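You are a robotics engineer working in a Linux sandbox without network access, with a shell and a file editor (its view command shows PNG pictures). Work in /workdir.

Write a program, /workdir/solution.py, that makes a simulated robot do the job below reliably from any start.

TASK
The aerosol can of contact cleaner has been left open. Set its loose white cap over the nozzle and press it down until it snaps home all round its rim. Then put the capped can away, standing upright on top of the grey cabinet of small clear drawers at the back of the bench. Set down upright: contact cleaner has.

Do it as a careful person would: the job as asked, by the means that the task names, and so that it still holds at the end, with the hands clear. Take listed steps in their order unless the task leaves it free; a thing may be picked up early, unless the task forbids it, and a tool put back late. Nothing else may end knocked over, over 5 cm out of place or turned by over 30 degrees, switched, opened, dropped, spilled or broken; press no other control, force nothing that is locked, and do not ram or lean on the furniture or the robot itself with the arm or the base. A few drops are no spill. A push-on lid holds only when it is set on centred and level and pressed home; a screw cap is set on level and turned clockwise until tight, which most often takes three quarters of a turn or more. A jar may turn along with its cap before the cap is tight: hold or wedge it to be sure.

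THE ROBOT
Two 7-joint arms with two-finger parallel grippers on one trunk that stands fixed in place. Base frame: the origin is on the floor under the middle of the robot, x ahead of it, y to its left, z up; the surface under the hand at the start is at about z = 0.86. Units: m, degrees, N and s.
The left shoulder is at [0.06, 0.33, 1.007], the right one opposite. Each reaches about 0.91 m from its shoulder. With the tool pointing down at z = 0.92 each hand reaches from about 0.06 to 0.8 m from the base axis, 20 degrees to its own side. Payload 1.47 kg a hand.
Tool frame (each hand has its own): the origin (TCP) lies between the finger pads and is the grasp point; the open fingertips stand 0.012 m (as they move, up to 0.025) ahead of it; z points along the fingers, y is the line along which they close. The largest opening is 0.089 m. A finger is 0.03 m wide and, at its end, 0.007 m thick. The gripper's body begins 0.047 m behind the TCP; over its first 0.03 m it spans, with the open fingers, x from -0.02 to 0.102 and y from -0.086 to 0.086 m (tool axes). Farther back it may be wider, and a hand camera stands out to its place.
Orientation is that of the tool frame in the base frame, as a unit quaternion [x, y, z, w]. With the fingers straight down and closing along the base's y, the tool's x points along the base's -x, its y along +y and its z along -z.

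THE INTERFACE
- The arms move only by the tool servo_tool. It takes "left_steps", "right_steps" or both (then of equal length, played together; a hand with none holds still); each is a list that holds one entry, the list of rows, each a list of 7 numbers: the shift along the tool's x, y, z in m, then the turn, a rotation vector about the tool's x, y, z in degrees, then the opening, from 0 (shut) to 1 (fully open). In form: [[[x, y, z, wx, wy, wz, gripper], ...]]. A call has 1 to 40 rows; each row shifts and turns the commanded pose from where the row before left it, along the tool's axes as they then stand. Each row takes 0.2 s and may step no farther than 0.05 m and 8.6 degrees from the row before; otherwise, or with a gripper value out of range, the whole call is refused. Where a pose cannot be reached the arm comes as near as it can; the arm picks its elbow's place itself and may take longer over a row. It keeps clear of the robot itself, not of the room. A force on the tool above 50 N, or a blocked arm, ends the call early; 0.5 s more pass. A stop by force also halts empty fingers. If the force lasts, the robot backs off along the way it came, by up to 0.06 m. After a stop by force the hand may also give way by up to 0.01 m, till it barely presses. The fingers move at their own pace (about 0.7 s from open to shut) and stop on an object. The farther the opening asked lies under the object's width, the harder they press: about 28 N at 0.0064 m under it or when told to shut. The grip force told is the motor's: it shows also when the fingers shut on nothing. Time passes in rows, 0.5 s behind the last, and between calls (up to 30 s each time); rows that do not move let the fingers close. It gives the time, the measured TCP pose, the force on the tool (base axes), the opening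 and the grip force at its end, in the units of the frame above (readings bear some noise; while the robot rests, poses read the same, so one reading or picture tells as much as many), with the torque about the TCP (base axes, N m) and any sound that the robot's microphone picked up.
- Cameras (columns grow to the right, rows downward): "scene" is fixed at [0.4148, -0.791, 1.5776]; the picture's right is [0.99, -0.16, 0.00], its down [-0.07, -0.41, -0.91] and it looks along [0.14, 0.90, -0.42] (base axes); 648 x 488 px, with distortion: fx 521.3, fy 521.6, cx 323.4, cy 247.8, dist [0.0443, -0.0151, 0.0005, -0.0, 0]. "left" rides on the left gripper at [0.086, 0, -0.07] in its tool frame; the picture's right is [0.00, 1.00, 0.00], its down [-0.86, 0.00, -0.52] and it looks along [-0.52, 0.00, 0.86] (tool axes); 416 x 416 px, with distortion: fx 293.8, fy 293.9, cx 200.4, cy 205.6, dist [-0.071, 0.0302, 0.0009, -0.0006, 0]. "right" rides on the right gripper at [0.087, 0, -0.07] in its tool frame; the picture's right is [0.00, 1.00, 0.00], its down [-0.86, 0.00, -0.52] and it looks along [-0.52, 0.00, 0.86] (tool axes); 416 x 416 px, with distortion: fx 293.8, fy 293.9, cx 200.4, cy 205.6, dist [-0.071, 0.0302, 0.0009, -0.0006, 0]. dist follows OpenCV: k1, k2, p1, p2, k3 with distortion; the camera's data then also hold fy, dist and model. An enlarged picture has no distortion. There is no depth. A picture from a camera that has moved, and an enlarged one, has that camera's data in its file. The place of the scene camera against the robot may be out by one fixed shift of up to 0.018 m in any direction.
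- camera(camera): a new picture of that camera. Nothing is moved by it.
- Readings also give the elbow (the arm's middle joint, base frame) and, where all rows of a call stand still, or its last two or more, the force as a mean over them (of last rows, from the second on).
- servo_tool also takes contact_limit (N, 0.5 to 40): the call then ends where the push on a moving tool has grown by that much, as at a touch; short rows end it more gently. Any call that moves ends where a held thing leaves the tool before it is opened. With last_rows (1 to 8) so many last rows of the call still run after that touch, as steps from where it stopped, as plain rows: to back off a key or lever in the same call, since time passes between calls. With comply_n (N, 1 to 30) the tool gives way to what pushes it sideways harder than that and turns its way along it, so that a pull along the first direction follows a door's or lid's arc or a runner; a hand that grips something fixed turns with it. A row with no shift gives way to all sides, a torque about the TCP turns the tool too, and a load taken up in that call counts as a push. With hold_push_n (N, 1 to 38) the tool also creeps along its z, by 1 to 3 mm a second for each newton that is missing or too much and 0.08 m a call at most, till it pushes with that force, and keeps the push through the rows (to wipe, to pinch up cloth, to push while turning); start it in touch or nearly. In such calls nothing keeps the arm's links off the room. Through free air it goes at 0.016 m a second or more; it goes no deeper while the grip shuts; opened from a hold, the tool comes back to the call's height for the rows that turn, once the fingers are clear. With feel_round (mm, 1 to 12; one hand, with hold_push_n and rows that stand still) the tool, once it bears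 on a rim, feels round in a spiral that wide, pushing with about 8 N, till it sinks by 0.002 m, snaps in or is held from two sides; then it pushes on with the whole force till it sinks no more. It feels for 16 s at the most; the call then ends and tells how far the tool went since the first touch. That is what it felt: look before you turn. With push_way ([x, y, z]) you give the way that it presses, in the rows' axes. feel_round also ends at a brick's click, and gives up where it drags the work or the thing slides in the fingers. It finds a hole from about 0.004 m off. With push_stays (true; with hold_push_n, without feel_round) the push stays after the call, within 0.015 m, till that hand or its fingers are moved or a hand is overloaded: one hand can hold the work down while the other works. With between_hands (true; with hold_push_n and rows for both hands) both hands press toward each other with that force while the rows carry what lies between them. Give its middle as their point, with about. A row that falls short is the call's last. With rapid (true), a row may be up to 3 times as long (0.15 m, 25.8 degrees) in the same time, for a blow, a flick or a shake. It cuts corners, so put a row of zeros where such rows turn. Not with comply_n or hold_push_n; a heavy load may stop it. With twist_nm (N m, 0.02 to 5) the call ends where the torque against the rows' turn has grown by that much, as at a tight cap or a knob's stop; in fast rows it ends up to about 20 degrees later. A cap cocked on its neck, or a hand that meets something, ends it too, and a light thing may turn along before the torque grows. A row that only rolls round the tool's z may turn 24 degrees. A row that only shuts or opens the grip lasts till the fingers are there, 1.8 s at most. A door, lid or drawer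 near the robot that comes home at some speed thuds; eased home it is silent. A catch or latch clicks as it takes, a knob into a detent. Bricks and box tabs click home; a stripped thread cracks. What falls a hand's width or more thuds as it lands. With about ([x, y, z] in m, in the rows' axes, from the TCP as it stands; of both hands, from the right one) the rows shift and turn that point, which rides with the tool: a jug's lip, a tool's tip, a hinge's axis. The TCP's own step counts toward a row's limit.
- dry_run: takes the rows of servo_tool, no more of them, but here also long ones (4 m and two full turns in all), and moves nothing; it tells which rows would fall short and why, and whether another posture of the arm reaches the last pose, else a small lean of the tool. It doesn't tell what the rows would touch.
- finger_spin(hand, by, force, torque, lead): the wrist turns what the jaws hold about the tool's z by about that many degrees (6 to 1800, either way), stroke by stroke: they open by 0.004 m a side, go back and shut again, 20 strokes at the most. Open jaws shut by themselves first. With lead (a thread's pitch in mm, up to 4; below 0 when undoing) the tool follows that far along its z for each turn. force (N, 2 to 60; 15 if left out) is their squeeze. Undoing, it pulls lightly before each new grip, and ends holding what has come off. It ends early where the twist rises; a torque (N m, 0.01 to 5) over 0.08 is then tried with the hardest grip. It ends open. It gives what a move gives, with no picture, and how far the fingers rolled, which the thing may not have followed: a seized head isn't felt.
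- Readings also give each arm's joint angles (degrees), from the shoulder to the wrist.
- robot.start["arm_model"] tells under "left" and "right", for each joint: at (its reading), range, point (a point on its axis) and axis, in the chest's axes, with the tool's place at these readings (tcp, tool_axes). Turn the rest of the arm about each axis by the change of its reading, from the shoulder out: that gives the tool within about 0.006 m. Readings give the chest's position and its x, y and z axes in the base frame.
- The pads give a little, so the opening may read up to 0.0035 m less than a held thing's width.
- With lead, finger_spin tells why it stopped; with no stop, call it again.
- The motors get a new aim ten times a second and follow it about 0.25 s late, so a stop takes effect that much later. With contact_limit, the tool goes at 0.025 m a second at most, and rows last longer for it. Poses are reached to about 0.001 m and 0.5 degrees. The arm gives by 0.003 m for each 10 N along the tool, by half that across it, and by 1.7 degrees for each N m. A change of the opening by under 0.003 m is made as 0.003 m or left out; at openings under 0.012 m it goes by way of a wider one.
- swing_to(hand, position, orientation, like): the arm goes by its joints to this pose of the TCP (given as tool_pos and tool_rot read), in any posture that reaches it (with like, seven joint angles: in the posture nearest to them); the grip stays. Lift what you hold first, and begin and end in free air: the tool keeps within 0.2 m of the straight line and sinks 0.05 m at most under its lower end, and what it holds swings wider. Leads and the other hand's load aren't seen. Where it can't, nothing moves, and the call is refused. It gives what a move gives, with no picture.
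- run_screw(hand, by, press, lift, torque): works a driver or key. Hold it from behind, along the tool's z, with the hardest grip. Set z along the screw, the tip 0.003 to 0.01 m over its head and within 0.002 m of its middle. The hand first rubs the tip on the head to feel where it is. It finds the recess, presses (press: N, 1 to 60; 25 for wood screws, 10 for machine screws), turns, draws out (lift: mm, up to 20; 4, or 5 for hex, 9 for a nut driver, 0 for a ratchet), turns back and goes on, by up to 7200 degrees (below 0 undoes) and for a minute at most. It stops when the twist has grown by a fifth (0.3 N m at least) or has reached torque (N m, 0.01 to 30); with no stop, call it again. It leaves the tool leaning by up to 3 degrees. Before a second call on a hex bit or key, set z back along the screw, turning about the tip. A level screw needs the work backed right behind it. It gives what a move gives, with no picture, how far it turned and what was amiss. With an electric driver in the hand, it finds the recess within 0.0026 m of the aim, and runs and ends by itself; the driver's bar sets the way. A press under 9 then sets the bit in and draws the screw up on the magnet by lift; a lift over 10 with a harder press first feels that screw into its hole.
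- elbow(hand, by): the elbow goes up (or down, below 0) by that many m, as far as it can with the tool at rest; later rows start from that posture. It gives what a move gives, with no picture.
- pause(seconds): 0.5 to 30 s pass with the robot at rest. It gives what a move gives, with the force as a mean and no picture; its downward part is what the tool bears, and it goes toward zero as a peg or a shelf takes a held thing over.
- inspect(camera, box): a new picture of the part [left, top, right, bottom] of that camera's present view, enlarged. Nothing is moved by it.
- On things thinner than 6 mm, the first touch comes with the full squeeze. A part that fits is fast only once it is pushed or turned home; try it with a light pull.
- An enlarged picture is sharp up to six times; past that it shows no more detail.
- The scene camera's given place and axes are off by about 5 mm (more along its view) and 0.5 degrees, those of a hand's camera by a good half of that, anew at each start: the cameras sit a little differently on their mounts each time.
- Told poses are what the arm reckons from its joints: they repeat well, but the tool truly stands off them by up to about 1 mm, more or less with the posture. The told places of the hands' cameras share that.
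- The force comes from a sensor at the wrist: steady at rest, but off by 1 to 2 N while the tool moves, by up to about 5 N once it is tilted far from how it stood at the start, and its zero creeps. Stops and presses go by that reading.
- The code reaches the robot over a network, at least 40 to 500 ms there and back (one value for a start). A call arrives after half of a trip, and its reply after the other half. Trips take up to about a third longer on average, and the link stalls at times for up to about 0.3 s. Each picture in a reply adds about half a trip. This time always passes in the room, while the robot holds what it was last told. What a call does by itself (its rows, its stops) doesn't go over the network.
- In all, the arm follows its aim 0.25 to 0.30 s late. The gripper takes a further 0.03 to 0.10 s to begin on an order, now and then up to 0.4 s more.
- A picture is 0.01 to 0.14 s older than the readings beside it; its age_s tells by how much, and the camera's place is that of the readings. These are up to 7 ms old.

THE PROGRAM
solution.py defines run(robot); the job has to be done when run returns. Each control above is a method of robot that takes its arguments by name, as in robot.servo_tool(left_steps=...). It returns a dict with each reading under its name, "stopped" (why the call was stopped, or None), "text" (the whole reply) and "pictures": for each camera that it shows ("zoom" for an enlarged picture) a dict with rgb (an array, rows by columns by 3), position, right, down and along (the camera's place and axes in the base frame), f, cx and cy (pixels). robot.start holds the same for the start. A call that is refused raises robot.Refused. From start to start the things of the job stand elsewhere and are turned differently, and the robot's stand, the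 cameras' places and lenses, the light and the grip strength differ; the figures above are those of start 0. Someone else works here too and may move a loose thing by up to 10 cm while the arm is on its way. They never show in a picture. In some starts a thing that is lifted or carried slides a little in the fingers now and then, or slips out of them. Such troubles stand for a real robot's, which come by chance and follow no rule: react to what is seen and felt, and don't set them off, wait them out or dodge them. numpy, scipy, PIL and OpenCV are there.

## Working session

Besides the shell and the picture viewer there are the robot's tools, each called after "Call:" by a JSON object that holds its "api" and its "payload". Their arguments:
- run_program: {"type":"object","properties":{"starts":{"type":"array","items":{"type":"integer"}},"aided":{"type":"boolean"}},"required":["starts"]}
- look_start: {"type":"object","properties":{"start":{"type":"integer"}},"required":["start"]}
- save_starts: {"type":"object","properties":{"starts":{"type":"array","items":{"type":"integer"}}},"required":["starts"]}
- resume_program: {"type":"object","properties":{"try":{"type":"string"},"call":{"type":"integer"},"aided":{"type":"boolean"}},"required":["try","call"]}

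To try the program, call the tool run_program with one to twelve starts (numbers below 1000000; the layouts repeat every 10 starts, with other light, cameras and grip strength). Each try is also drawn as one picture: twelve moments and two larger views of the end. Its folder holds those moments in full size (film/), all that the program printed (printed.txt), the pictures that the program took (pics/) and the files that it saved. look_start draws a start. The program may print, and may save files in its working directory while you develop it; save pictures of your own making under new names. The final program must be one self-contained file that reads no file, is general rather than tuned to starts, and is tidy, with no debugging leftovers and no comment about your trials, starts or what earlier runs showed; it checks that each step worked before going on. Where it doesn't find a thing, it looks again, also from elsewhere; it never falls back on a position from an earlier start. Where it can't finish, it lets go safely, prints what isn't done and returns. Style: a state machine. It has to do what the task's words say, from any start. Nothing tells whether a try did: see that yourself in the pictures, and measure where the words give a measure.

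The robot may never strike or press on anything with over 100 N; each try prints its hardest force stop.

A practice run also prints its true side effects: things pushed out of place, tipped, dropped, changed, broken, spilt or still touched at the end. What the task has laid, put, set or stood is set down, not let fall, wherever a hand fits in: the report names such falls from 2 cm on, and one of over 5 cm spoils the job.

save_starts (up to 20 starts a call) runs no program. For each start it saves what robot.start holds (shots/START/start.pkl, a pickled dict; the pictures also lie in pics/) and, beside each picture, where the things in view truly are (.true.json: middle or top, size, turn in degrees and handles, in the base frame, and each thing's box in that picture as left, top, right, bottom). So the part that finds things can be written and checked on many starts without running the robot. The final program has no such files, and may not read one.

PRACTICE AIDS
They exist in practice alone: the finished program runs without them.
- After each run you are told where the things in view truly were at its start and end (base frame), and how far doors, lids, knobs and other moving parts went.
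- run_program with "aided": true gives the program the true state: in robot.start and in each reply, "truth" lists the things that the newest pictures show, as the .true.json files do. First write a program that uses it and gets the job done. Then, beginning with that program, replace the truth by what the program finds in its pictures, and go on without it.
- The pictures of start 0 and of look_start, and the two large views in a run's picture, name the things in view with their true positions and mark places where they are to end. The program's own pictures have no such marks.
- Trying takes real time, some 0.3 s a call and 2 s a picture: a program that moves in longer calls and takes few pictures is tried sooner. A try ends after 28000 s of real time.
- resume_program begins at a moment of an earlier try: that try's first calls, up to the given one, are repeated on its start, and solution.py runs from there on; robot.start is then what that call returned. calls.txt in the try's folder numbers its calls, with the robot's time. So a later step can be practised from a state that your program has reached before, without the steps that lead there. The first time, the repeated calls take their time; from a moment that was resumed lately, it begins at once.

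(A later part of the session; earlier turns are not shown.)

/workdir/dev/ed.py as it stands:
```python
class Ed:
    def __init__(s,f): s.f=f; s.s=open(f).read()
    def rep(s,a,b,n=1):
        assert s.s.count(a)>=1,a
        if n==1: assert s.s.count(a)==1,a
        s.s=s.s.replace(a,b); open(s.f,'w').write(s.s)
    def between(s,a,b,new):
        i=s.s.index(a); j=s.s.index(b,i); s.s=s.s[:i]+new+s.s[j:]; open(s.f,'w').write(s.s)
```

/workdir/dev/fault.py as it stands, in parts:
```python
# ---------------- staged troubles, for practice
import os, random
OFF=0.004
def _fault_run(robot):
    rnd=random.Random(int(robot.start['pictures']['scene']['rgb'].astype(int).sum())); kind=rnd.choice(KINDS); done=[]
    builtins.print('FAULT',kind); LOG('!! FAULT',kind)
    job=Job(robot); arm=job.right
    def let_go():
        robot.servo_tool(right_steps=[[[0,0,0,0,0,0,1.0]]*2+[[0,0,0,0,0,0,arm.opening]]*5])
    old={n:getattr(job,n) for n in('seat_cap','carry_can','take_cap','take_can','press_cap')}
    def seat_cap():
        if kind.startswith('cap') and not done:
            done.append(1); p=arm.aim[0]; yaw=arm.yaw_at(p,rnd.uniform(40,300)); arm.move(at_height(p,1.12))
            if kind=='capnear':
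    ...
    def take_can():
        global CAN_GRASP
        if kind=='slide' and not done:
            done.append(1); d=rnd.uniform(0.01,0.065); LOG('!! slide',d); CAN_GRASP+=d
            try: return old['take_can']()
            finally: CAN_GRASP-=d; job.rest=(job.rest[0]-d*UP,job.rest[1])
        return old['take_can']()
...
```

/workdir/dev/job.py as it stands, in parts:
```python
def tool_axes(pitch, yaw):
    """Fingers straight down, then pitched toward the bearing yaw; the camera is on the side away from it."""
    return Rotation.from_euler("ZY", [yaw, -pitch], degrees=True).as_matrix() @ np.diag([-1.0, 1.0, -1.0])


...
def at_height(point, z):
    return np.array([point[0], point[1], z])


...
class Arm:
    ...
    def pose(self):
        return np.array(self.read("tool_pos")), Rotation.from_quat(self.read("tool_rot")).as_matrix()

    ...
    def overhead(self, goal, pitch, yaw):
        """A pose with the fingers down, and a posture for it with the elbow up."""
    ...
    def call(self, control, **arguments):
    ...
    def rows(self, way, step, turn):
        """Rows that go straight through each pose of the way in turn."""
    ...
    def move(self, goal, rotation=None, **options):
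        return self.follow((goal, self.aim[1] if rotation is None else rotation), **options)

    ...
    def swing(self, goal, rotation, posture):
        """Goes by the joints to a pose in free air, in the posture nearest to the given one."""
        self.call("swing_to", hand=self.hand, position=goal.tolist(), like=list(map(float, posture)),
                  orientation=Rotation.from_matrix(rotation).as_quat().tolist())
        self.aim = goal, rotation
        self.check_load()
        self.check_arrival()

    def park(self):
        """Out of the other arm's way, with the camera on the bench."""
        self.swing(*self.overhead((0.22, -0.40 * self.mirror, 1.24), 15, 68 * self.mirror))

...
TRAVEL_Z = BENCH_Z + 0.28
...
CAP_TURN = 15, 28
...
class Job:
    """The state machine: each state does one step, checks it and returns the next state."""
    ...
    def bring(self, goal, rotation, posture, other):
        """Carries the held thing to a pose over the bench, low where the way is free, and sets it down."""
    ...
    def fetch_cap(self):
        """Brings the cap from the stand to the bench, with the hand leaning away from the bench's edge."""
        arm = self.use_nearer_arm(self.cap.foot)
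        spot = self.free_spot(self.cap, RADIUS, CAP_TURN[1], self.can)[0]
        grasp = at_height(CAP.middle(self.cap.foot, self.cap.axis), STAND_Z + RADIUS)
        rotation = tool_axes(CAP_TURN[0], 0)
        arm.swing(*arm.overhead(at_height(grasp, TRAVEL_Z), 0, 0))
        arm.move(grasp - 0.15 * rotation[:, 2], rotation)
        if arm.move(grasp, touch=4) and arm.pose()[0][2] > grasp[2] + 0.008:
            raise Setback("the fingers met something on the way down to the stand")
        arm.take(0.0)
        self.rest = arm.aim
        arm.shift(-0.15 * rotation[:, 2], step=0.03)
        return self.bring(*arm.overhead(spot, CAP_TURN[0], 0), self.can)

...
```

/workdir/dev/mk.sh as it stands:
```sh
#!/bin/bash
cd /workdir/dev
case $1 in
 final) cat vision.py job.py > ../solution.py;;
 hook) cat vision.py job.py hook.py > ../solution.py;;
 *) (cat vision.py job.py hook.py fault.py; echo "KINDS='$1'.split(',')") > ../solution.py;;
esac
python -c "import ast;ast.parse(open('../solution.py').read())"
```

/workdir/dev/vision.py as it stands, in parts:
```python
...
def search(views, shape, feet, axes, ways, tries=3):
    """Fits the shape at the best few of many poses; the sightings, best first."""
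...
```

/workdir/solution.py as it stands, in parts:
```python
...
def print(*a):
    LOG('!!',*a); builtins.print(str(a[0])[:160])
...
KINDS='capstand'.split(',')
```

```bash
cd /workdir; for r in 30 31 34; do sed -n '/== search_stand/,$p' runs/016_start$r/log.txt | cut -c1-150 | head -$([ $r = 34 ] && echo 24 || echo 15) | grep -v pic | sed -E 's/ F=\[[^]]*\]//'; done; grep -n "fall short\|fell short\|short" runs/016_start30/calls.txt | head -3; grep -h "hang\|see cap 1 \[ 0.[678]" runs/016_start34/log.txt
```

```text
== search_stand l
 94s swing l [0.2199 0.4005 1.2403] w=0.0887 g=0.0 q=[-30 -43  -6 106  12 120  83] 
 99s swing r [ 0.1298 -0.0793  1.1501] w=0.0887 g=0.1 q=[  71  -33   -6  116   10  105 -122] 
 101s swing r [0.1307 0.0489 1.1197] w=0.0887 g=0.0 q=[  74  -10   -2  102   12   97 -127] 
  see cap 2 [0.0467 0.0428 0.74  ] [0. 0. 1.] [0.87, 0.87, 0.82, 0.31] 0.2s
== fetch_cap r
  free_spot [ 0.22  -0.1    0.893]
 105s swing r [0.0474 0.0427 1.1401] w=0.0887 g=0.1 q=[ 89 -19   2 107   1  91 -89] 
 108s servo r [0.0112 0.0428 0.9364] w=0.0887 g=0.2 q=[175 -31 -62 134 -41  74 -46] 
!! fetch_cap: the arm fell short of a pose
== stand_back r
 110s servo r [0.0111 0.0431 0.9364] w=0.0887 g=0.0 q=[175 -31 -62 134 -40  74 -46] 
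 111s servo r [0.0111 0.0431 0.9364] w=0.0887 g=0.0 q=[175 -31 -62 134 -40  74 -46] 
== search_stand l
 84s swing l [0.2202 0.4    1.2403] w=0.0887 g=0.1 q=[-30 -43  -7 106  12 120  83] 
 89s swing r [ 0.1302 -0.0799  1.1496] w=0.0887 g=0.0 q=[  70  -33   -5  116   10  105 -122] 
 90s swing r [0.1303 0.0501 1.1204] w=0.0887 g=0.0 q=[  73  -10   -1  102   12   97 -128] 
  see cap 2 [ 0.0614 -0.0294  0.74  ] [0. 0. 1.] [0.86, 0.85, 0.85, 0.38] 0.2s
== fetch_cap r
  free_spot [ 0.22  -0.13   0.893]
 92s swing r [ 0.061  -0.0294  1.1397] w=0.0887 g=0.1 q=[ 88 -32   1 118   0  94 -91] 
 94s servo r [ 0.0404 -0.0296  1.0229] w=0.0887 g=0.1 q=[ 88 -35   9 138  -3  77 -84] 
!! fetch_cap: the arm fell short of a pose
== stand_back r
 95s servo r [ 0.0404 -0.0296  1.0231] w=0.0887 g=0.2 q=[ 88 -35   9 138  -3  77 -84] 
 96s servo r [ 0.0404 -0.0296  1.023 ] w=0.0887 g=0.1 q=[ 88 -35   9 138  -3  77 -84] 
== search_stand l
 86s swing l [0.2202 0.3999 1.2404] w=0.0888 g=0.0 q=[-31 -43  -6 106  12 120  82] 
 91s swing r [ 0.1302 -0.0803  1.1498] w=0.0888 g=0.1 q=[  70  -33   -5  116   10  105 -122] 
 93s swing r [0.1299 0.0504 1.1203] w=0.0888 g=0.0 q=[  73  -10   -1  102   12   97 -128] 
  see cap 2 [ 0.0244 -0.1124  0.74  ] [0. 0. 1.] [0.41, 0.3, 0.29, 0.26] 0.2s
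  see cap 2 [ 0.012  -0.1118  0.7737] [ 0.99 -0.1   0.  ] [0.76, 0.76, 0.75, 0.45, 0.38, 0.37] 1.1s
== fetch_cap r
  free_spot [ 0.22  -0.22   0.893]
 96s swing r [ 0.0345 -0.1143  1.1397] w=0.0888 g=0.0 q=[ 95 -47   1 126   1 101 -84] 
 98s servo r [-0.0042 -0.1144  0.9179] w=0.0888 g=0.2 q=[ 98 -47  20 161   1  69 -69] 
 105s servo r [ 0.0344 -0.1143  0.7741] w=0.0888 g=0.0 q=[ 86 -23  26 176  -8  30 -63] 
 108s servo r [ 0.0343 -0.1142  0.7742] w=0.0588 g=25.4 q=[ 86 -24  26 176  -8  30 -63] 
 109s servo r [-0.0042 -0.1149  0.919 ] w=0.0588 g=24.5 q=[ 98 -47  20 161   1  69 -69] 
 111s servo r [-0.0047 -0.1143  1.141 ] w=0.0588 g=26.0 q=[ 94 -44  16 123  -4 103 -76] 
 113s swing r [ 0.2202 -0.2201  1.1596] w=0.0588 g=25.2 q=[  46  -60    1  131  -10   98 -135] 
== put_back r
 115s servo r [ 0.2202 -0.2206  0.998 ] w=0.0588 g=25.4 q=[  47  -75    0  163  -11   82 -132] 
 120s servo r [ 0.2197 -0.2198  0.8942] w=0.0588 g=25.7 q=[  50  -80   -5  181  -16   70 -126] STOP
== stand_back r
 121s servo r [ 0.2197 -0.22    0.8941] w=0.0888 g=0.0 q=[  50  -80   -4  181  -16   70 -126] 
 123s servo r [ 0.1935 -0.22    0.9904] w=0.0888 g=0.0 q=[  55  -80    1  165  -11   87 -125] 
 124s servo r [ 0.194 -0.22   1.14 ] w=0.0888 g=0.1 q=[  54  -65    2  135  -11  100 -128] 
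  see cap 1 [ 0.7054 -0.2139  1.3508] [0. 0. 1.] [0.59] 0.0s
  hang 0.095
  see cap 1 [ 0.8428 -0.1173  1.2904] [0. 0. 1.] [0.51] 0.0s
  hang 0.095
```

```bash
cd /workdir/dev; cat > e8.py <<'EOF'

def run(robot):
    job=Job(robot); job.left.park(); arm=job.right
    f=open('log.txt','w')
    for y in(-0.15,-0.07,0.0,0.07):
      for x in(0.0,0.05,0.09):
        g=np.array([x,y,0.773]); o=f'{x} {y}: '
        for yaw in(0,35,65,-35):
            try: arm.swing(*arm.overhead(at_height(g,1.14),0,yaw))
            except Setback as s: o+=f' | {yaw} noswing'; arm.aim=arm.pose(); print(x,y,yaw,s,file=f); continue
            o+=f' | {yaw}:'
            for lean_ in(0,7,14):
                R=Rotation.from_euler('Y',-lean_,degrees=True).as_matrix()@tool_axes(0,yaw)
                t=arm.call('dry_run',right_steps=[arm.rows([(g-0.15*R[:,2],R),(g,R)],0.1,20)])['text']
                o+=' Y' if 'every row' in t else ' -'
                if 'every row' not in t: print(x,y,yaw,lean_,t[:200],file=f)
        print(o)
EOF
cat vision.py job.py e8.py > ../solution.py
```

```text
(no output)
```

Call:
{"api": "run_program", "payload": {"starts": [30], "aided": true}}

```text
start 30: the program ran to its end; ended at 140 s after 184 calls; force stops 0; side effects: none; picture: runs/017_start30/film.png
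truly, at the start (base frame, m): contact cleaner can middle [0.374, 0.024, 0.941], turned 51.0 degrees; small parts cabinet top top [0.864, 0.055, 1.16], turned -90.0 degrees
truly, at the end (base frame, m): contact cleaner can middle [0.374, 0.024, 0.941], turned 51.0 degrees; small parts cabinet top top [0.864, 0.055, 1.16], turned -90.0 degrees; lid middle [0.29, -0.12, 0.883], turned -90.0 degrees; sponge middle [0.46, 0.48, 0.876]
0.0 -0.15:  | 0: Y Y Y | 35: Y Y Y | 65: Y Y Y | -35: Y Y Y
0.05 -0.15:  | 0: Y Y Y | 35: Y Y Y | 65: Y Y Y | -35: Y Y Y
0.09 -0.15:  | 0: Y Y Y | 35: Y Y Y | 65: Y Y Y | -35: Y Y Y
0.0 -0.07:  | 0: Y Y Y | 35: Y - - | 65: Y - - | -35 noswing
0.05 -0.07:  | 0: Y Y Y | 35: Y Y Y | 65: Y Y Y | -35: Y Y -
0.09 -0.07:  | 0: Y Y Y | 35: Y Y Y | 65: Y Y Y | -35: Y Y Y
0.0 0.0:  | 0 noswing | 35: Y - - | 65: Y - - | -35: Y - -
0.05 0.0:  | 0: Y - - | 35: Y Y - | 65: Y Y - | -35: Y Y -
0.09 0.0:  | 0: Y Y Y | 35: Y Y Y | 65: Y Y Y | -35: Y Y Y
0.0 0.07:  | 0: Y - - | 35 noswing | 65: Y - - | -35: Y - -
0.05 0.07:  | 0: Y Y Y | 35: Y Y - | 65: Y Y Y | -35: Y Y Y
0.09 0.07:  | 0: Y Y Y | 35: Y Y Y | 65: Y Y Y | -35: Y Y Y
```

```bash
cd /workdir/dev; cat > x3.py <<'EOF'
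from ed import Ed
j=Ed('job.py')
j.rep('''        rotation = tool_axes(CAP_TURN[0], 0)
        arm.swing(*arm.overhead(at_height(grasp, TRAVEL_Z), 0, 0))
        arm.move(grasp - 0.15 * rotation[:, 2], rotation)
''','''        pitch = np.interp(grasp[0], [0.07, 0.095], [0, 12])
        rotation = tool_axes(pitch, 0)
        arm.swing(*arm.overhead(at_height(grasp, TRAVEL_Z) + [0.05, 0, 0], 0, 0))
        arm.move(grasp - 0.15 * rotation[:, 2], rotation)
''')
j.rep('''        return self.bring(*arm.overhead(spot, CAP_TURN[0], 0), self.can)''','''        return self.bring(*arm.overhead(spot, pitch, 0), self.can)''')
EOF
python x3.py; ./mk.sh capstand,capover,slide,can,canlow,capside,capfar,movecap,movecan; python - <<'EOF'
from ed import Ed
f=Ed('fault.py')
f.rep("kind=rnd.choice(KINDS)","kind=next_kind(rnd)")
f.rep("def _fault_run(robot):","""def next_kind(rnd):
    m=re.search(r'start(\\d+)',os.getcwd())
    return KINDS[int(m.group(1))%len(KINDS)] if m else rnd.choice(KINDS)
def _fault_run(robot):""")
f.rep("import os, random","import os, random, re")
f.rep("builtins.print('FAULT',kind)","builtins.print('FAULT',kind,os.getcwd()[-12:])")
f.rep("d=rnd.uniform(0.01,0.065)","d=rnd.uniform(0.02,0.075)")
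EOF
./mk.sh capstand,capstand,capover,capover,slide,can,canlow,capside,capfar,movecan
```

```text
(no output)
```

Call:
{"api": "run_program", "payload": {"starts": [30,31,22,33,34,35,36,17,38,39], "aided": true}}

```text
start 30: the program ran to its end; ended at 350 s after 160 calls; force stops 0; side effects: none; picture: runs/018_start30/film.png
truly, at the start (base frame, m): contact cleaner can middle [0.374, 0.024, 0.941], turned 51.0 degrees; small parts cabinet top top [0.864, 0.055, 1.16], turned -90.0 degrees
truly, at the end (base frame, m): contact cleaner can middle [0.844, -0.068, 1.241], turned -11.0 degrees; small parts cabinet top top [0.864, 0.055, 1.16], turned -90.0 degrees; lid middle [0.844, -0.068, 1.313], turned -168.0 degrees; tape measure middle [0.879, -0.37, 1.301], turned -90.0 degrees; top right small parts cabinet drawer middle [0.859, -0.09, 1.108], slid to 0.0 (shut 0.0, open 0.125); adjustable spanner middle [0.914, -0.183, 1.567], turned -175.0 degrees; top third small parts cabinet drawer middle [0.859, 0.007, 1.108], slid to 0.0 (shut 0.0, open 0.125); second right small parts cabinet drawer middle [0.859, -0.09, 1.035], slid to 0.0 (shut 0.0, open 0.125); second third small parts cabinet drawer middle [0.859, 0.007, 1.035], slid to 0.0 (shut 0.0, open 0.125); insulating tape middle [0.836, 0.166, 1.329], turned -71.0 degrees; test key middle [0.622, -0.278, 0.901], slid to -0.0 (shut 0.0, open 0.002); third right small parts cabinet drawer middle [0.859, -0.09, 0.962], slid to 0.0 (shut 0.0, open 0.125); top second small parts cabinet drawer middle [0.859, 0.104, 1.108], slid to 0.0 (shut 0.0, open 0.125); sponge middle [0.46, 0.48, 0.876]; input valve middle [0.535, -0.43, 0.954], turned -90.0 degrees
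truly, parts that move: joint yoke turns from -40 (shut) to 40 (open) degrees: 2.2 at the start, 2.2 to 2.2 on the way, 2.2 at the end; input selector turns from -55 (shut) to 55 (open) degrees: -55 at the start, -55 to -55 on the way, -55 at the end; test key slides from 0 (shut) to 2 (open) mm: -0 at the start, -0 to -0 on the way, -0 at the end; top right small parts cabinet drawer slides from 0 (shut) to 125 (open) mm: 0 at the start, 0 to 0 on the way, 0 at the end; top third small parts cabinet drawer slides from 0 (shut) to 125 (open) mm: 0 at the start, 0 to 0 on the way, 0 at the end; volume knob turns from -135 (shut) to 135 (open) degrees: -135 at the start, -135 to -135 on the way, -135 at the end; bath lid turns from 0 (shut) to 100 (open) degrees: -0 at the start, -0 to -0 on the way, -0 at the end; bath start key slides from 0 (shut) to 2 (open) mm: -0 at the start, -0 to -0 on the way, -0 at the end
FAULT capstand /018_start30
seat_cap: the held thing slipped out of the fingers
search_stand fetch_cap lay_cap_down stand_cap_up

start 31: the program ran to its end; ended at 213 s after 119 calls; force stops 0; side effects: none; picture: runs/018_start31/film.png
truly, at the start (base frame, m): contact cleaner can middle [0.249, 0.077, 0.941], turned -129.0 degrees; small parts cabinet top top [0.864, 0.105, 1.16], turned -90.0 degrees
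truly, at the end (base frame, m): contact cleaner can middle [0.839, -0.015, 1.241], turned 155.0 degrees; small parts cabinet top top [0.864, 0.105, 1.16], turned -90.0 degrees; lid middle [0.839, -0.015, 1.313], turned -177.0 degrees; tape measure middle [0.879, -0.32, 1.301], turned -90.0 degrees; top right small parts cabinet drawer middle [0.859, -0.04, 1.108], slid to 0.0 (shut 0.0, open 0.125); spanner middle [0.91, -0.385, 1.379], turned 168.0 degrees; adjustable spanner middle [0.914, -0.133, 1.567], turned -175.0 degrees; stubby screwdriver middle [0.879, -0.48, 1.284], turned -90.0 degrees; spanner middle [0.91, -0.309, 1.582], turned 168.0 degrees; top third small parts cabinet drawer middle [0.859, 0.057, 1.108], slid to 0.0 (shut 0.0, open 0.125); second right small parts cabinet drawer middle [0.859, -0.04, 1.035], slid to 0.0 (shut 0.0, open 0.125); second third small parts cabinet drawer middle [0.859, 0.057, 1.035], slid to 0.0 (shut 0.0, open 0.125); insulating tape middle [0.836, 0.216, 1.329], turned -71.0 degrees; test key middle [0.622, -0.228, 0.901], slid to -0.0 (shut 0.0, open 0.002); third right small parts cabinet drawer middle [0.859, -0.04, 0.962], slid to 0.0 (shut 0.0, open 0.125); top second small parts cabinet drawer middle [0.859, 0.154, 1.108], slid to 0.0 (shut 0.0, open 0.125)
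truly, parts that move: joint yoke turns from -40 (shut) to 40 (open) degrees: 2.2 at the start, 2.2 to 2.2 on the way, 2.2 at the end; input selector turns from -55 (shut) to 55 (open) degrees: -55 at the start, -55 to -55 on the way, -55 at the end; test key slides from 0 (shut) to 2 (open) mm: -0 at the start, -0 to -0 on the way, -0 at the end; top right small parts cabinet drawer slides from 0 (shut) to 125 (open) mm: 0 at the start, 0 to 0 on the way, 0 at the end; volume knob turns from -135 (shut) to 135 (open) degrees: -135 at the start, -135 to -135 on the way, -135 at the end; vice jaw slides from 0 (shut) to 80 (open) mm: 0 at the start, 0 to 0 on the way, 0 at the end; top third small parts cabinet drawer slides from 0 (shut) to 125 (open) mm: 0 at the start, 0 to 0 on the way, 0 at the end; second right small parts cabinet drawer slides from 0 (shut) to 125 (open) mm: 0 at the start, 0 to 0 on the way, 0 at the end
FAULT capstand /018_start31
seat_cap: the held thing slipped out of the fingers
search_stand fetch_cap

start 22: the program ran to its end; ended at 120 s after 65 calls; force stops 0; side effects: none; picture: runs/018_start22/film.png
truly, at the start (base frame, m): contact cleaner can middle [0.218, 0.051, 0.941], turned -70.0 degrees; small parts cabinet top top [0.864, 0.055, 1.16], turned -90.0 degrees; drive pulley middle [0.45, 0.285, 0.867], turned -90.0 degrees; brass gear middle [0.48, 0.34, 0.866], turned -90.0 degrees; sponge middle [0.46, 0.48, 0.876]; nylon pinion middle [0.51, 0.275, 0.866], turned -90.0 degrees; stripped tape transport middle [0.465, 0.2, 0.868], turned -87.0 degrees
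truly, at the end (base frame, m): contact cleaner can middle [0.849, -0.066, 1.241], turned -155.0 degrees; small parts cabinet top top [0.864, 0.055, 1.16], turned -90.0 degrees; lid middle [0.849, -0.066, 1.313], turned -171.0 degrees; tape measure middle [0.879, -0.37, 1.301], turned -90.0 degrees; top right small parts cabinet drawer middle [0.859, -0.091, 1.108], slid to 0.0 (shut 0.0, open 0.125); adjustable spanner middle [0.914, -0.183, 1.567], turned -175.0 degrees; top third small parts cabinet drawer middle [0.859, 0.006, 1.108], slid to 0.0 (shut 0.0, open 0.125); second right small parts cabinet drawer middle [0.859, -0.091, 1.035], slid to 0.0 (shut 0.0, open 0.125); second third small parts cabinet drawer middle [0.859, 0.006, 1.035], slid to 0.0 (shut 0.0, open 0.125); insulating tape middle [0.836, 0.166, 1.329], turned -71.0 degrees; third right small parts cabinet drawer middle [0.859, -0.091, 0.962], slid to 0.0 (shut 0.0, open 0.125); top second small parts cabinet drawer middle [0.859, 0.103, 1.108], slid to 0.0 (shut 0.0, open 0.125); sponge middle [0.46, 0.48, 0.876]; input valve middle [0.535, -0.43, 0.954], turned -90.0 degrees
truly, parts that move: joint yoke turns from -40 (shut) to 40 (open) degrees: 2.2 at the start, 2.2 to 2.2 on the way, 2.2 at the end; input selector turns from -55 (shut) to 55 (open) degrees: -55 at the start, -55 to -55 on the way, -55 at the end; top right small parts cabinet drawer slides from 0 (shut) to 125 (open) mm: 0 at the start, 0 to 0 on the way, 0 at the end; top third small parts cabinet drawer slides from 0 (shut) to 125 (open) mm: 0 at the start, 0 to 0 on the way, 0 at the end; second right small parts cabinet drawer slides from 0 (shut) to 125 (open) mm: 0 at the start, 0 to 0 on the way, 0 at the end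; second third small parts cabinet drawer slides from 0 (shut) to 125 (open) mm: 0 at the start, 0 to 0 on the way, 0 at the end; top second small parts cabinet drawer slides from 0 (shut) to 125 (open) mm: 0 at the start, 0 to 0 on the way, 0 at the end; third right small parts cabinet drawer slides from 0 (shut) to 125 (open) mm: 0 at the start, 0 to 0 on the way, 0 at the end
FAULT capover /018_start22
seat_cap: the held thing slipped out of the fingers

start 33: the program ran to its end; ended at 124 s after 64 calls; force stops 0; side effects: none; picture: runs/018_start33/film.png
truly, at the start (base frame, m): contact cleaner can middle [0.394, 0.059, 0.941], turned -10.0 degrees; small parts cabinet top top [0.864, 0.055, 1.16], turned -90.0 degrees; drive pulley middle [0.45, 0.285, 0.867], turned -90.0 degrees; brass gear middle [0.48, 0.34, 0.866], turned -90.0 degrees; sponge middle [0.46, 0.48, 0.876]; nylon pinion middle [0.51, 0.275, 0.866], turned -90.0 degrees; stripped tape transport middle [0.465, 0.2, 0.868], turned -87.0 degrees
truly, at the end (base frame, m): contact cleaner can middle [0.846, -0.067, 1.241], turned -69.0 degrees; small parts cabinet top top [0.864, 0.055, 1.16], turned -90.0 degrees; lid middle [0.846, -0.067, 1.313], turned -144.0 degrees; tape measure middle [0.879, -0.37, 1.301], turned -90.0 degrees; top right small parts cabinet drawer middle [0.859, -0.091, 1.108], slid to 0.0 (shut 0.0, open 0.125); adjustable spanner middle [0.914, -0.183, 1.567], turned -175.0 degrees; top third small parts cabinet drawer middle [0.859, 0.006, 1.108], slid to 0.0 (shut 0.0, open 0.125); second right small parts cabinet drawer middle [0.859, -0.091, 1.035], slid to 0.0 (shut 0.0, open 0.125); stubby screwdriver middle [0.879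, -0.53, 1.284], turned -90.0 degrees; second third small parts cabinet drawer middle [0.859, 0.006, 1.035], slid to 0.0 (shut 0.0, open 0.125); insulating tape middle [0.836, 0.166, 1.329], turned -71.0 degrees; test key middle [0.622, -0.278, 0.901], slid to -0.0 (shut 0.0, open 0.002); third right small parts cabinet drawer middle [0.859, -0.091, 0.962], slid to 0.0 (shut 0.0, open 0.125); top second small parts cabinet drawer middle [0.859, 0.103, 1.108], slid to 0.0 (shut 0.0, open 0.125); sponge middle [0.46, 0.48, 0.876]
truly, parts that move: joint yoke turns from -40 (shut) to 40 (open) degrees: 2.2 at the start, 2.2 to 2.2 on the way, 2.2 at the end; input selector turns from -55 (shut) to 55 (open) degrees: -55 at the start, -55 to -55 on the way, -55 at the end; test key slides from 0 (shut) to 2 (open) mm: -0 at the start, -0 to -0 on the way, -0 at the end; top right small parts cabinet drawer slides from 0 (shut) to 125 (open) mm: 0 at the start, 0 to 0 on the way, 0 at the end; top third small parts cabinet drawer slides from 0 (shut) to 125 (open) mm: 0 at the start, 0 to 0 on the way, 0 at the end; second right small parts cabinet drawer slides from 0 (shut) to 125 (open) mm: 0 at the start, 0 to 0 on the way, 0 at the end; second third small parts cabinet drawer slides from 0 (shut) to 125 (open) mm: 0 at the start, 0 to 0 on the way, 0 at the end; top second small parts cabinet drawer slides from 0 (shut) to 125 (open) mm: 0 at the start, 0 to 0 on the way, 0 at the end
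FAULT capover /018_start33
seat_cap: the held thing slipped out of the fingers

start 34: the program ran to its end; ended at 103 s after 58 calls; force stops 0; side effects: none; picture: runs/018_start34/film.png
truly, at the start (base frame, m): contact cleaner can middle [0.192, -0.016, 0.941], turned 11.0 degrees; small parts cabinet top top [0.864, 0.005, 1.16], turned -90.0 degrees; sponge middle [0.46, 0.43, 0.876]; drive pulley middle [0.45, 0.235, 0.867], turned -90.0 degrees; brass gear middle [0.48, 0.29, 0.866], turned -90.0 degrees; nylon pinion middle [0.51, 0.225, 0.866], turned -90.0 degrees; stripped tape transport middle [0.465, 0.15, 0.868], turned -87.0 degrees; bath lid middle [0.518, 0.66, 0.992], turned to -0.0 degrees (shut 0.0, open 100.0)
truly, at the end (base frame, m): contact cleaner can middle [0.842, -0.116, 1.241], turned -83.0 degrees; small parts cabinet top top [0.864, 0.005, 1.16], turned -90.0 degrees; lid middle [0.842, -0.116, 1.313], turned 176.0 degrees; tape measure middle [0.879, -0.42, 1.301], turned -90.0 degrees; top right small parts cabinet drawer middle [0.859, -0.14, 1.108], slid to 0.0 (shut 0.0, open 0.125); adjustable spanner middle [0.914, -0.233, 1.567], turned -175.0 degrees; top third small parts cabinet drawer middle [0.859, -0.043, 1.108], slid to 0.0 (shut 0.0, open 0.125); second right small parts cabinet drawer middle [0.859, -0.14, 1.035], slid to 0.0 (shut 0.0, open 0.125); insulating tape middle [0.836, 0.116, 1.329], turned -71.0 degrees; second third small parts cabinet drawer middle [0.859, -0.043, 1.035], slid to 0.0 (shut 0.0, open 0.125); top second small parts cabinet drawer middle [0.859, 0.054, 1.108], slid to 0.0 (shut 0.0, open 0.125); test key middle [0.622, -0.328, 0.901], slid to -0.0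 (shut 0.0, open 0.002); sponge middle [0.46, 0.43, 0.876]; third right small parts cabinet drawer middle [0.859, -0.14, 0.962], slid to 0.0 (shut 0.0, open 0.125)
truly, parts that move: bath lid turns from 0 (shut) to 100 (open) degrees: -0 at the start, -0 to -0 on the way, -0 at the end; joint yoke turns from -40 (shut) to 40 (open) degrees: 2.2 at the start, 2.2 to 2.2 on the way, 2.2 at the end; input selector turns from -55 (shut) to 55 (open) degrees: -55 at the start, -55 to -55 on the way, -55 at the end; test key slides from 0 (shut) to 2 (open) mm: -0 at the start, -0 to -0 on the way, -0 at the end; top right small parts cabinet drawer slides from 0 (shut) to 125 (open) mm: 0 at the start, 0 to 0 on the way, 0 at the end; top third small parts cabinet drawer slides from 0 (shut) to 125 (open) mm: 0 at the start, 0 to 0 on the way, 0 at the end; second right small parts cabinet drawer slides from 0 (shut) to 125 (open) mm: 0 at the start, 0 to 0 on the way, 0 at the end; second third small parts cabinet drawer slides from 0 (shut) to 125 (open) mm: 0 at the start, 0 to 0 on the way, 0 at the end
FAULT slide /018_start34

start 35: the program ran to its end; ended at 322 s after 177 calls; force stops 0; side effects: lubricant can tipped; lubricant can was dropped, not set down; picture: runs/018_start35/film.png
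truly, at the start (base frame, m): contact cleaner can middle [0.379, 0.041, 0.941], turned 22.0 degrees; small parts cabinet top top [0.864, 0.055, 1.16], turned -90.0 degrees
truly, at the end (base frame, m): contact cleaner can middle [0.16, 0.284, 0.893], turned 121.0 degrees; small parts cabinet top top [0.864, 0.055, 1.16], turned -90.0 degrees; adjustable spanner middle [0.914, -0.183, 1.567], turned -175.0 degrees; lid middle [0.097, 0.248, 0.892], turned -59.0 degrees; top right small parts cabinet drawer middle [0.859, -0.091, 1.108], slid to 0.0 (shut 0.0, open 0.125); sponge middle [0.46, 0.48, 0.876]
truly, parts that move: joint yoke turns from -40 (shut) to 40 (open) degrees: 2.2 at the start, 2.2 to 2.2 on the way, 2.2 at the end; input selector turns from -55 (shut) to 55 (open) degrees: -55 at the start, -55 to -55 on the way, -55 at the end; test key slides from 0 (shut) to 2 (open) mm: -0 at the start, -0 to -0 on the way, -0 at the end; top right small parts cabinet drawer slides from 0 (shut) to 125 (open) mm: 0 at the start, 0 to 0 on the way, 0 at the end; top third small parts cabinet drawer slides from 0 (shut) to 125 (open) mm: 0 at the start, 0 to 0 on the way, 0 at the end; second right small parts cabinet drawer slides from 0 (shut) to 125 (open) mm: 0 at the start, 0 to 0 on the way, 0 at the end; second third small parts cabinet drawer slides from 0 (shut) to 125 (open) mm: 0 at the start, 0 to 0 on the way, 0 at the end; top second small parts cabinet drawer slides from 0 (shut) to 125 (open) mm: 0 at the start, 0 to 0 on the way, 0 at the end
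FAULT can /018_start35
carry_can: the held thing slipped out of the fingers
visit_cabinet check_result: the can is not seen standing on the cabinet
visit_cabinet check_result: the can is not seen standing on the cabinet
visit_cabinet check_result: the can is not seen standing on the cabinet
visit_cabinet check_result: the can is not seen standing on the cabinet
visit_cabinet check_result: the can is not seen standing on the cabinet
Not done: the can does not stand on the cabinet.

start 36: the program ran to its end; ended at 99 s after 60 calls; force stops 0; side effects: none; picture: runs/018_start36/film.png
truly, at the start (base frame, m): contact cleaner can middle [0.238, -0.008, 0.941], turned 32.0 degrees; small parts cabinet top top [0.864, 0.005, 1.16], turned -90.0 degrees; sponge middle [0.46, 0.43, 0.876]; drive pulley middle [0.45, 0.235, 0.867], turned -90.0 degrees; brass gear middle [0.48, 0.29, 0.866], turned -90.0 degrees; nylon pinion middle [0.51, 0.225, 0.866], turned -90.0 degrees; stripped tape transport middle [0.465, 0.15, 0.868], turned -87.0 degrees; bath lid middle [0.518, 0.66, 0.992], turned to -0.0 degrees (shut 0.0, open 100.0)
truly, at the end (base frame, m): contact cleaner can middle [0.845, -0.109, 1.241], turned -56.0 degrees; small parts cabinet top top [0.864, 0.005, 1.16], turned -90.0 degrees; lid middle [0.845, -0.109, 1.313], turned -179.0 degrees; top right small parts cabinet drawer middle [0.859, -0.141, 1.108], slid to 0.0 (shut 0.0, open 0.125); adjustable spanner middle [0.914, -0.233, 1.567], turned -175.0 degrees; new M5 x 21 screw middle [0.816, -0.157, 1.022], turned 103.0 degrees; top third small parts cabinet drawer middle [0.859, -0.044, 1.108], slid to 0.0 (shut 0.0, open 0.125); second right small parts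 cabinet drawer middle [0.859, -0.141, 1.035], slid to 0.0 (shut 0.0, open 0.125); insulating tape middle [0.836, 0.116, 1.329], turned -71.0 degrees; second third small parts cabinet drawer middle [0.859, -0.044, 1.035], slid to 0.0 (shut 0.0, open 0.125); top second small parts cabinet drawer middle [0.859, 0.053, 1.108], slid to 0.0 (shut 0.0, open 0.125); sponge middle [0.46, 0.43, 0.876]; third right small parts cabinet drawer middle [0.859, -0.141, 0.962], slid to 0.0 (shut 0.0, open 0.125)
truly, parts that move: bath lid turns from 0 (shut) to 100 (open) degrees: -0 at the start, -0 to -0 on the way, -0 at the end; joint yoke turns from -40 (shut) to 40 (open) degrees: 2.2 at the start, 2.2 to 2.2 on the way, 2.2 at the end; input selector turns from -55 (shut) to 55 (open) degrees: -55 at the start, -55 to -55 on the way, -55 at the end; top right small parts cabinet drawer slides from 0 (shut) to 125 (open) mm: 0 at the start, 0 to 0 on the way, 0 at the end; top third small parts cabinet drawer slides from 0 (shut) to 125 (open) mm: 0 at the start, 0 to 0 on the way, 0 at the end; second right small parts cabinet drawer slides from 0 (shut) to 125 (open) mm: 0 at the start, 0 to 0 on the way, 0 at the end; second third small parts cabinet drawer slides from 0 (shut) to 125 (open) mm: 0 at the start, 0 to 0 on the way, 0 at the end; top second small parts cabinet drawer slides from 0 (shut) to 125 (open) mm: 0 at the start, 0 to 0 on the way, 0 at the end
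FAULT canlow /018_start36

start 17: the program ran to its end; ended at 306 s after 161 calls; force stops 0; side effects: contact cleaner can was let fall 3 cm into its place; picture: runs/018_start17/film.png
truly, at the start (base frame, m): contact cleaner can middle [0.257, 0.133, 0.941], turned 84.0 degrees; small parts cabinet top top [0.864, 0.105, 1.16], turned -90.0 degrees; input valve middle [0.535, -0.38, 0.954], turned -90.0 degrees; driver valve middle [0.535, -0.435, 0.96], turned -90.0 degrees; output valve middle [0.535, -0.49, 0.969], turned -90.0 degrees; input selector middle [0.475, -0.37, 0.891], turned to -55.0 degrees (shut -55.0, open 55.0); volume knob middle [0.475, -0.435, 0.891], turned to -135.0 degrees (shut -135.0, open 135.0); flat screwdriver middle [0.425, -0.48, 0.875], turned -87.0 degrees; felt oil applicator middle [0.23, -0.51, 0.886], turned -90.0 degrees; screw dish middle [0.485, -0.17, 0.881], turned -90.0 degrees; tin of oiled felt middle [0.33, -0.555, 0.866], turned -90.0 degrees; lid middle [0.29, -0.07, 0.883], turned -90.0 degrees; valve amplifier middle [0.579, -0.48, 0.924], turned -90.0 degrees; red terminal thumb nut middle [0.52, -0.605, 0.935], turned -90.0 degrees; dummy load middle [0.542, -0.59, 0.928], turned -90.0 degrees
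truly, at the end (base frame, m): contact cleaner can middle [0.241, -0.095, 0.941], turned 105.0 degrees; small parts cabinet top top [0.864, 0.105, 1.16], turned -90.0 degrees; lid middle [0.255, -0.111, 1.013], turned -31.0 degrees; screw dish middle [0.485, -0.17, 0.881], turned -90.0 degrees; universal joint middle [0.506, 0.059, 0.867], turned 86.0 degrees; joint yoke middle [0.519, 0.053, 0.867], turned to 2.2 degrees (shut -40.0, open 40.0); roller bracket middle [0.544, 0.022, 0.865], turned -90.0 degrees; input selector middle [0.475, -0.37, 0.891], turned to -55.0 degrees (shut -55.0, open 55.0); catch block middle [0.483, 0.148, 0.864], turned -74.0 degrees; drive pulley middle [0.45, 0.335, 0.867], turned -90.0 degrees; catch block middle [0.514, 0.133, 0.864], turned 70.0 degrees; input valve middle [0.535, -0.38, 0.954], turned -90.0 degrees
truly, parts that move: input selector turns from -55 (shut) to 55 (open) degrees: -55 at the start, -55 to -55 on the way, -55 at the end; volume knob turns from -135 (shut) to 135 (open) degrees: -135 at the start, -135 to -135 on the way, -135 at the end; joint yoke turns from -40 (shut) to 40 (open) degrees: 2.2 at the start, 2.2 to 2.2 on the way, 2.2 at the end; test key slides from 0 (shut) to 2 (open) mm: -0 at the start, -0 to -0 on the way, -0 at the end; top right small parts cabinet drawer slides from 0 (shut) to 125 (open) mm: 0 at the start, 0 to 0 on the way, 0 at the end; top third small parts cabinet drawer slides from 0 (shut) to 125 (open) mm: 0 at the start, 0 to 0 on the way, 0 at the end; second right small parts cabinet drawer slides from 0 (shut) to 125 (open) mm: 0 at the start, 0 to 0 on the way, 0 at the end; second third small parts cabinet drawer slides from 0 (shut) to 125 (open) mm: 0 at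 the start, 0 to 0 on the way, 0 at the end
FAULT capside /018_start17
seat_cap: the held thing slipped out of the fingers
stand_cap_up move_can stand_cap_up carry_can: the can does not hang upright in the fingers
lift_crooked_cap solution.py:234: RuntimeWarning: invalid value encountered in divide
  scores.append(total / seen)
solution.py:289: RuntimeWarning: invalid value encountered in scalar divide
  score = support / expected
lift_crooked_cap: it is not where it was seen
lift_crooked_cap lift_crooked_cap: it is not where it was seen
lift_crooked_cap lift_crooked_cap: it is not where it was seen
lift_crooked_cap lift_crooked_cap: it is not where it was seen
lift_crooked_cap lift_crooked_cap: it is not where it was seen
Not done: the cap is not pressed home on the can.
Not done: the can does not stand on the cabinet.

start 38: the program ran to its end; ended at 156 s after 90 calls; force stops 0; side effects: none; picture: runs/018_start38/film.png
truly, at the start (base frame, m): contact cleaner can middle [0.276, 0.081, 0.941], turned -67.0 degrees; small parts cabinet top top [0.864, 0.105, 1.16], turned -90.0 degrees; input valve middle [0.535, -0.38, 0.954], turned -90.0 degrees; driver valve middle [0.535, -0.435, 0.96], turned -90.0 degrees; output valve middle [0.535, -0.49, 0.969], turned -90.0 degrees; input selector middle [0.475, -0.37, 0.891], turned to -55.0 degrees (shut -55.0, open 55.0); volume knob middle [0.475, -0.435, 0.891], turned to -135.0 degrees (shut -135.0, open 135.0); flat screwdriver middle [0.425, -0.48, 0.875], turned -87.0 degrees; felt oil applicator middle [0.23, -0.51, 0.886], turned -90.0 degrees; screw dish middle [0.485, -0.17, 0.881], turned -90.0 degrees; tin of oiled felt middle [0.33, -0.555, 0.866], turned -90.0 degrees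; lid middle [0.29, -0.07, 0.883], turned -90.0 degrees; valve amplifier middle [0.579, -0.48, 0.924], turned -90.0 degrees; red terminal thumb nut middle [0.52, -0.605, 0.935], turned -90.0 degrees; dummy load middle [0.542, -0.59, 0.928], turned -90.0 degrees
truly, at the end (base frame, m): contact cleaner can middle [0.846, -0.018, 1.241], turned -140.0 degrees; small parts cabinet top top [0.864, 0.105, 1.16], turned -90.0 degrees; lid middle [0.846, -0.018, 1.313], turned -163.0 degrees; tape measure middle [0.879, -0.32, 1.301], turned -90.0 degrees; top right small parts cabinet drawer middle [0.859, -0.04, 1.108], slid to 0.0 (shut 0.0, open 0.125); spanner middle [0.91, -0.385, 1.379], turned 168.0 degrees; adjustable spanner middle [0.914, -0.133, 1.567], turned -175.0 degrees; stubby screwdriver middle [0.879, -0.48, 1.284], turned -90.0 degrees; spanner middle [0.91, -0.309, 1.582], turned 168.0 degrees; top third small parts cabinet drawer middle [0.859, 0.057, 1.108], slid to 0.0 (shut 0.0, open 0.125); second right small parts cabinet drawer middle [0.859, -0.04, 1.035], slid to 0.0 (shut 0.0, open 0.125); second third small parts cabinet drawer middle [0.859, 0.057, 1.035], slid to 0.0 (shut 0.0, open 0.125); insulating tape middle [0.836, 0.216, 1.329], turned -71.0 degrees; test key middle [0.622, -0.228, 0.901], slid to -0.0 (shut 0.0, open 0.002); third right small parts cabinet drawer middle [0.859, -0.04, 0.962], slid to 0.0 (shut 0.0, open 0.125); top second small parts cabinet drawer middle [0.859, 0.154, 1.108], slid to 0.0 (shut 0.0, open 0.125)
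truly, parts that move: input selector turns from -55 (shut) to 55 (open) degrees: -55 at the start, -55 to -55 on the way, -55 at the end; volume knob turns from -135 (shut) to 135 (open) degrees: -135 at the start, -135 to -135 on the way, -135 at the end; joint yoke turns from -40 (shut) to 40 (open) degrees: 2.2 at the start, 2.2 to 2.2 on the way, 2.2 at the end; test key slides from 0 (shut) to 2 (open) mm: -0 at the start, -0 to -0 on the way, -0 at the end; top right small parts cabinet drawer slides from 0 (shut) to 125 (open) mm: 0 at the start, 0 to 0 on the way, 0 at the end; top third small parts cabinet drawer slides from 0 (shut) to 125 (open) mm: 0 at the start, 0 to 0 on the way, 0 at the end; second right small parts cabinet drawer slides from 0 (shut) to 125 (open) mm: 0 at the start, 0 to 0 on the way, 0 at the end; second third small parts cabinet drawer slides from 0 (shut) to 125 (open) mm: 0 at the start, 0 to 0 on the way, 0 at the end
FAULT capfar /018_start38
seat_cap: the arm fell short of a pose

start 39: the program ran to its end; ended at 114 s after 69 calls; force stops 0; side effects: none; picture: runs/018_start39/film.png
truly, at the start (base frame, m): contact cleaner can middle [0.353, 0.06, 0.941], turned 89.0 degrees; small parts cabinet top top [0.864, 0.055, 1.16], turned -90.0 degrees
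truly, at the end (base frame, m): contact cleaner can middle [0.845, -0.067, 1.241], turned 23.0 degrees; small parts cabinet top top [0.864, 0.055, 1.16], turned -90.0 degrees; lid middle [0.845, -0.067, 1.313], turned -155.0 degrees; tape measure middle [0.879, -0.37, 1.301], turned -90.0 degrees; top right small parts cabinet drawer middle [0.859, -0.09, 1.108], slid to 0.0 (shut 0.0, open 0.125); adjustable spanner middle [0.914, -0.183, 1.567], turned -175.0 degrees; top third small parts cabinet drawer middle [0.859, 0.007, 1.108], slid to 0.0 (shut 0.0, open 0.125); second right small parts cabinet drawer middle [0.859, -0.09, 1.035], slid to 0.0 (shut 0.0, open 0.125); second third small parts cabinet drawer middle [0.859, 0.007, 1.035], slid to 0.0 (shut 0.0, open 0.125); insulating tape middle [0.836, 0.166, 1.329], turned -71.0 degrees; test key middle [0.622, -0.278, 0.901], slid to -0.0 (shut 0.0, open 0.002); third right small parts cabinet drawer middle [0.859, -0.09, 0.962], slid to 0.0 (shut 0.0, open 0.125); top second small parts cabinet drawer middle [0.859, 0.104, 1.108], slid to 0.0 (shut 0.0, open 0.125); sponge middle [0.46, 0.48, 0.876]; input valve middle [0.535, -0.43, 0.954], turned -90.0 degrees
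truly, parts that move: joint yoke turns from -40 (shut) to 40 (open) degrees: 2.2 at the start, 2.2 to 2.2 on the way, 2.2 at the end; input selector turns from -55 (shut) to 55 (open) degrees: -55 at the start, -55 to -55 on the way, -55 at the end; test key slides from 0 (shut) to 2 (open) mm: -0 at the start, -0 to -0 on the way, -0 at the end; top right small parts cabinet drawer slides from 0 (shut) to 125 (open) mm: 0 at the start, 0 to 0 on the way, 0 at the end; top third small parts cabinet drawer slides from 0 (shut) to 125 (open) mm: 0 at the start, 0 to 0 on the way, 0 at the end; second right small parts cabinet drawer slides from 0 (shut) to 125 (open) mm: 0 at the start, 0 to 0 on the way, 0 at the end; second third small parts cabinet drawer slides from 0 (shut) to 125 (open) mm: 0 at the start, 0 to 0 on the way, 0 at the end; top second small parts cabinet drawer slides from 0 (shut) to 125 (open) mm: 0 at the start, 0 to 0 on the way, 0 at the end
FAULT movecan /018_start39
```

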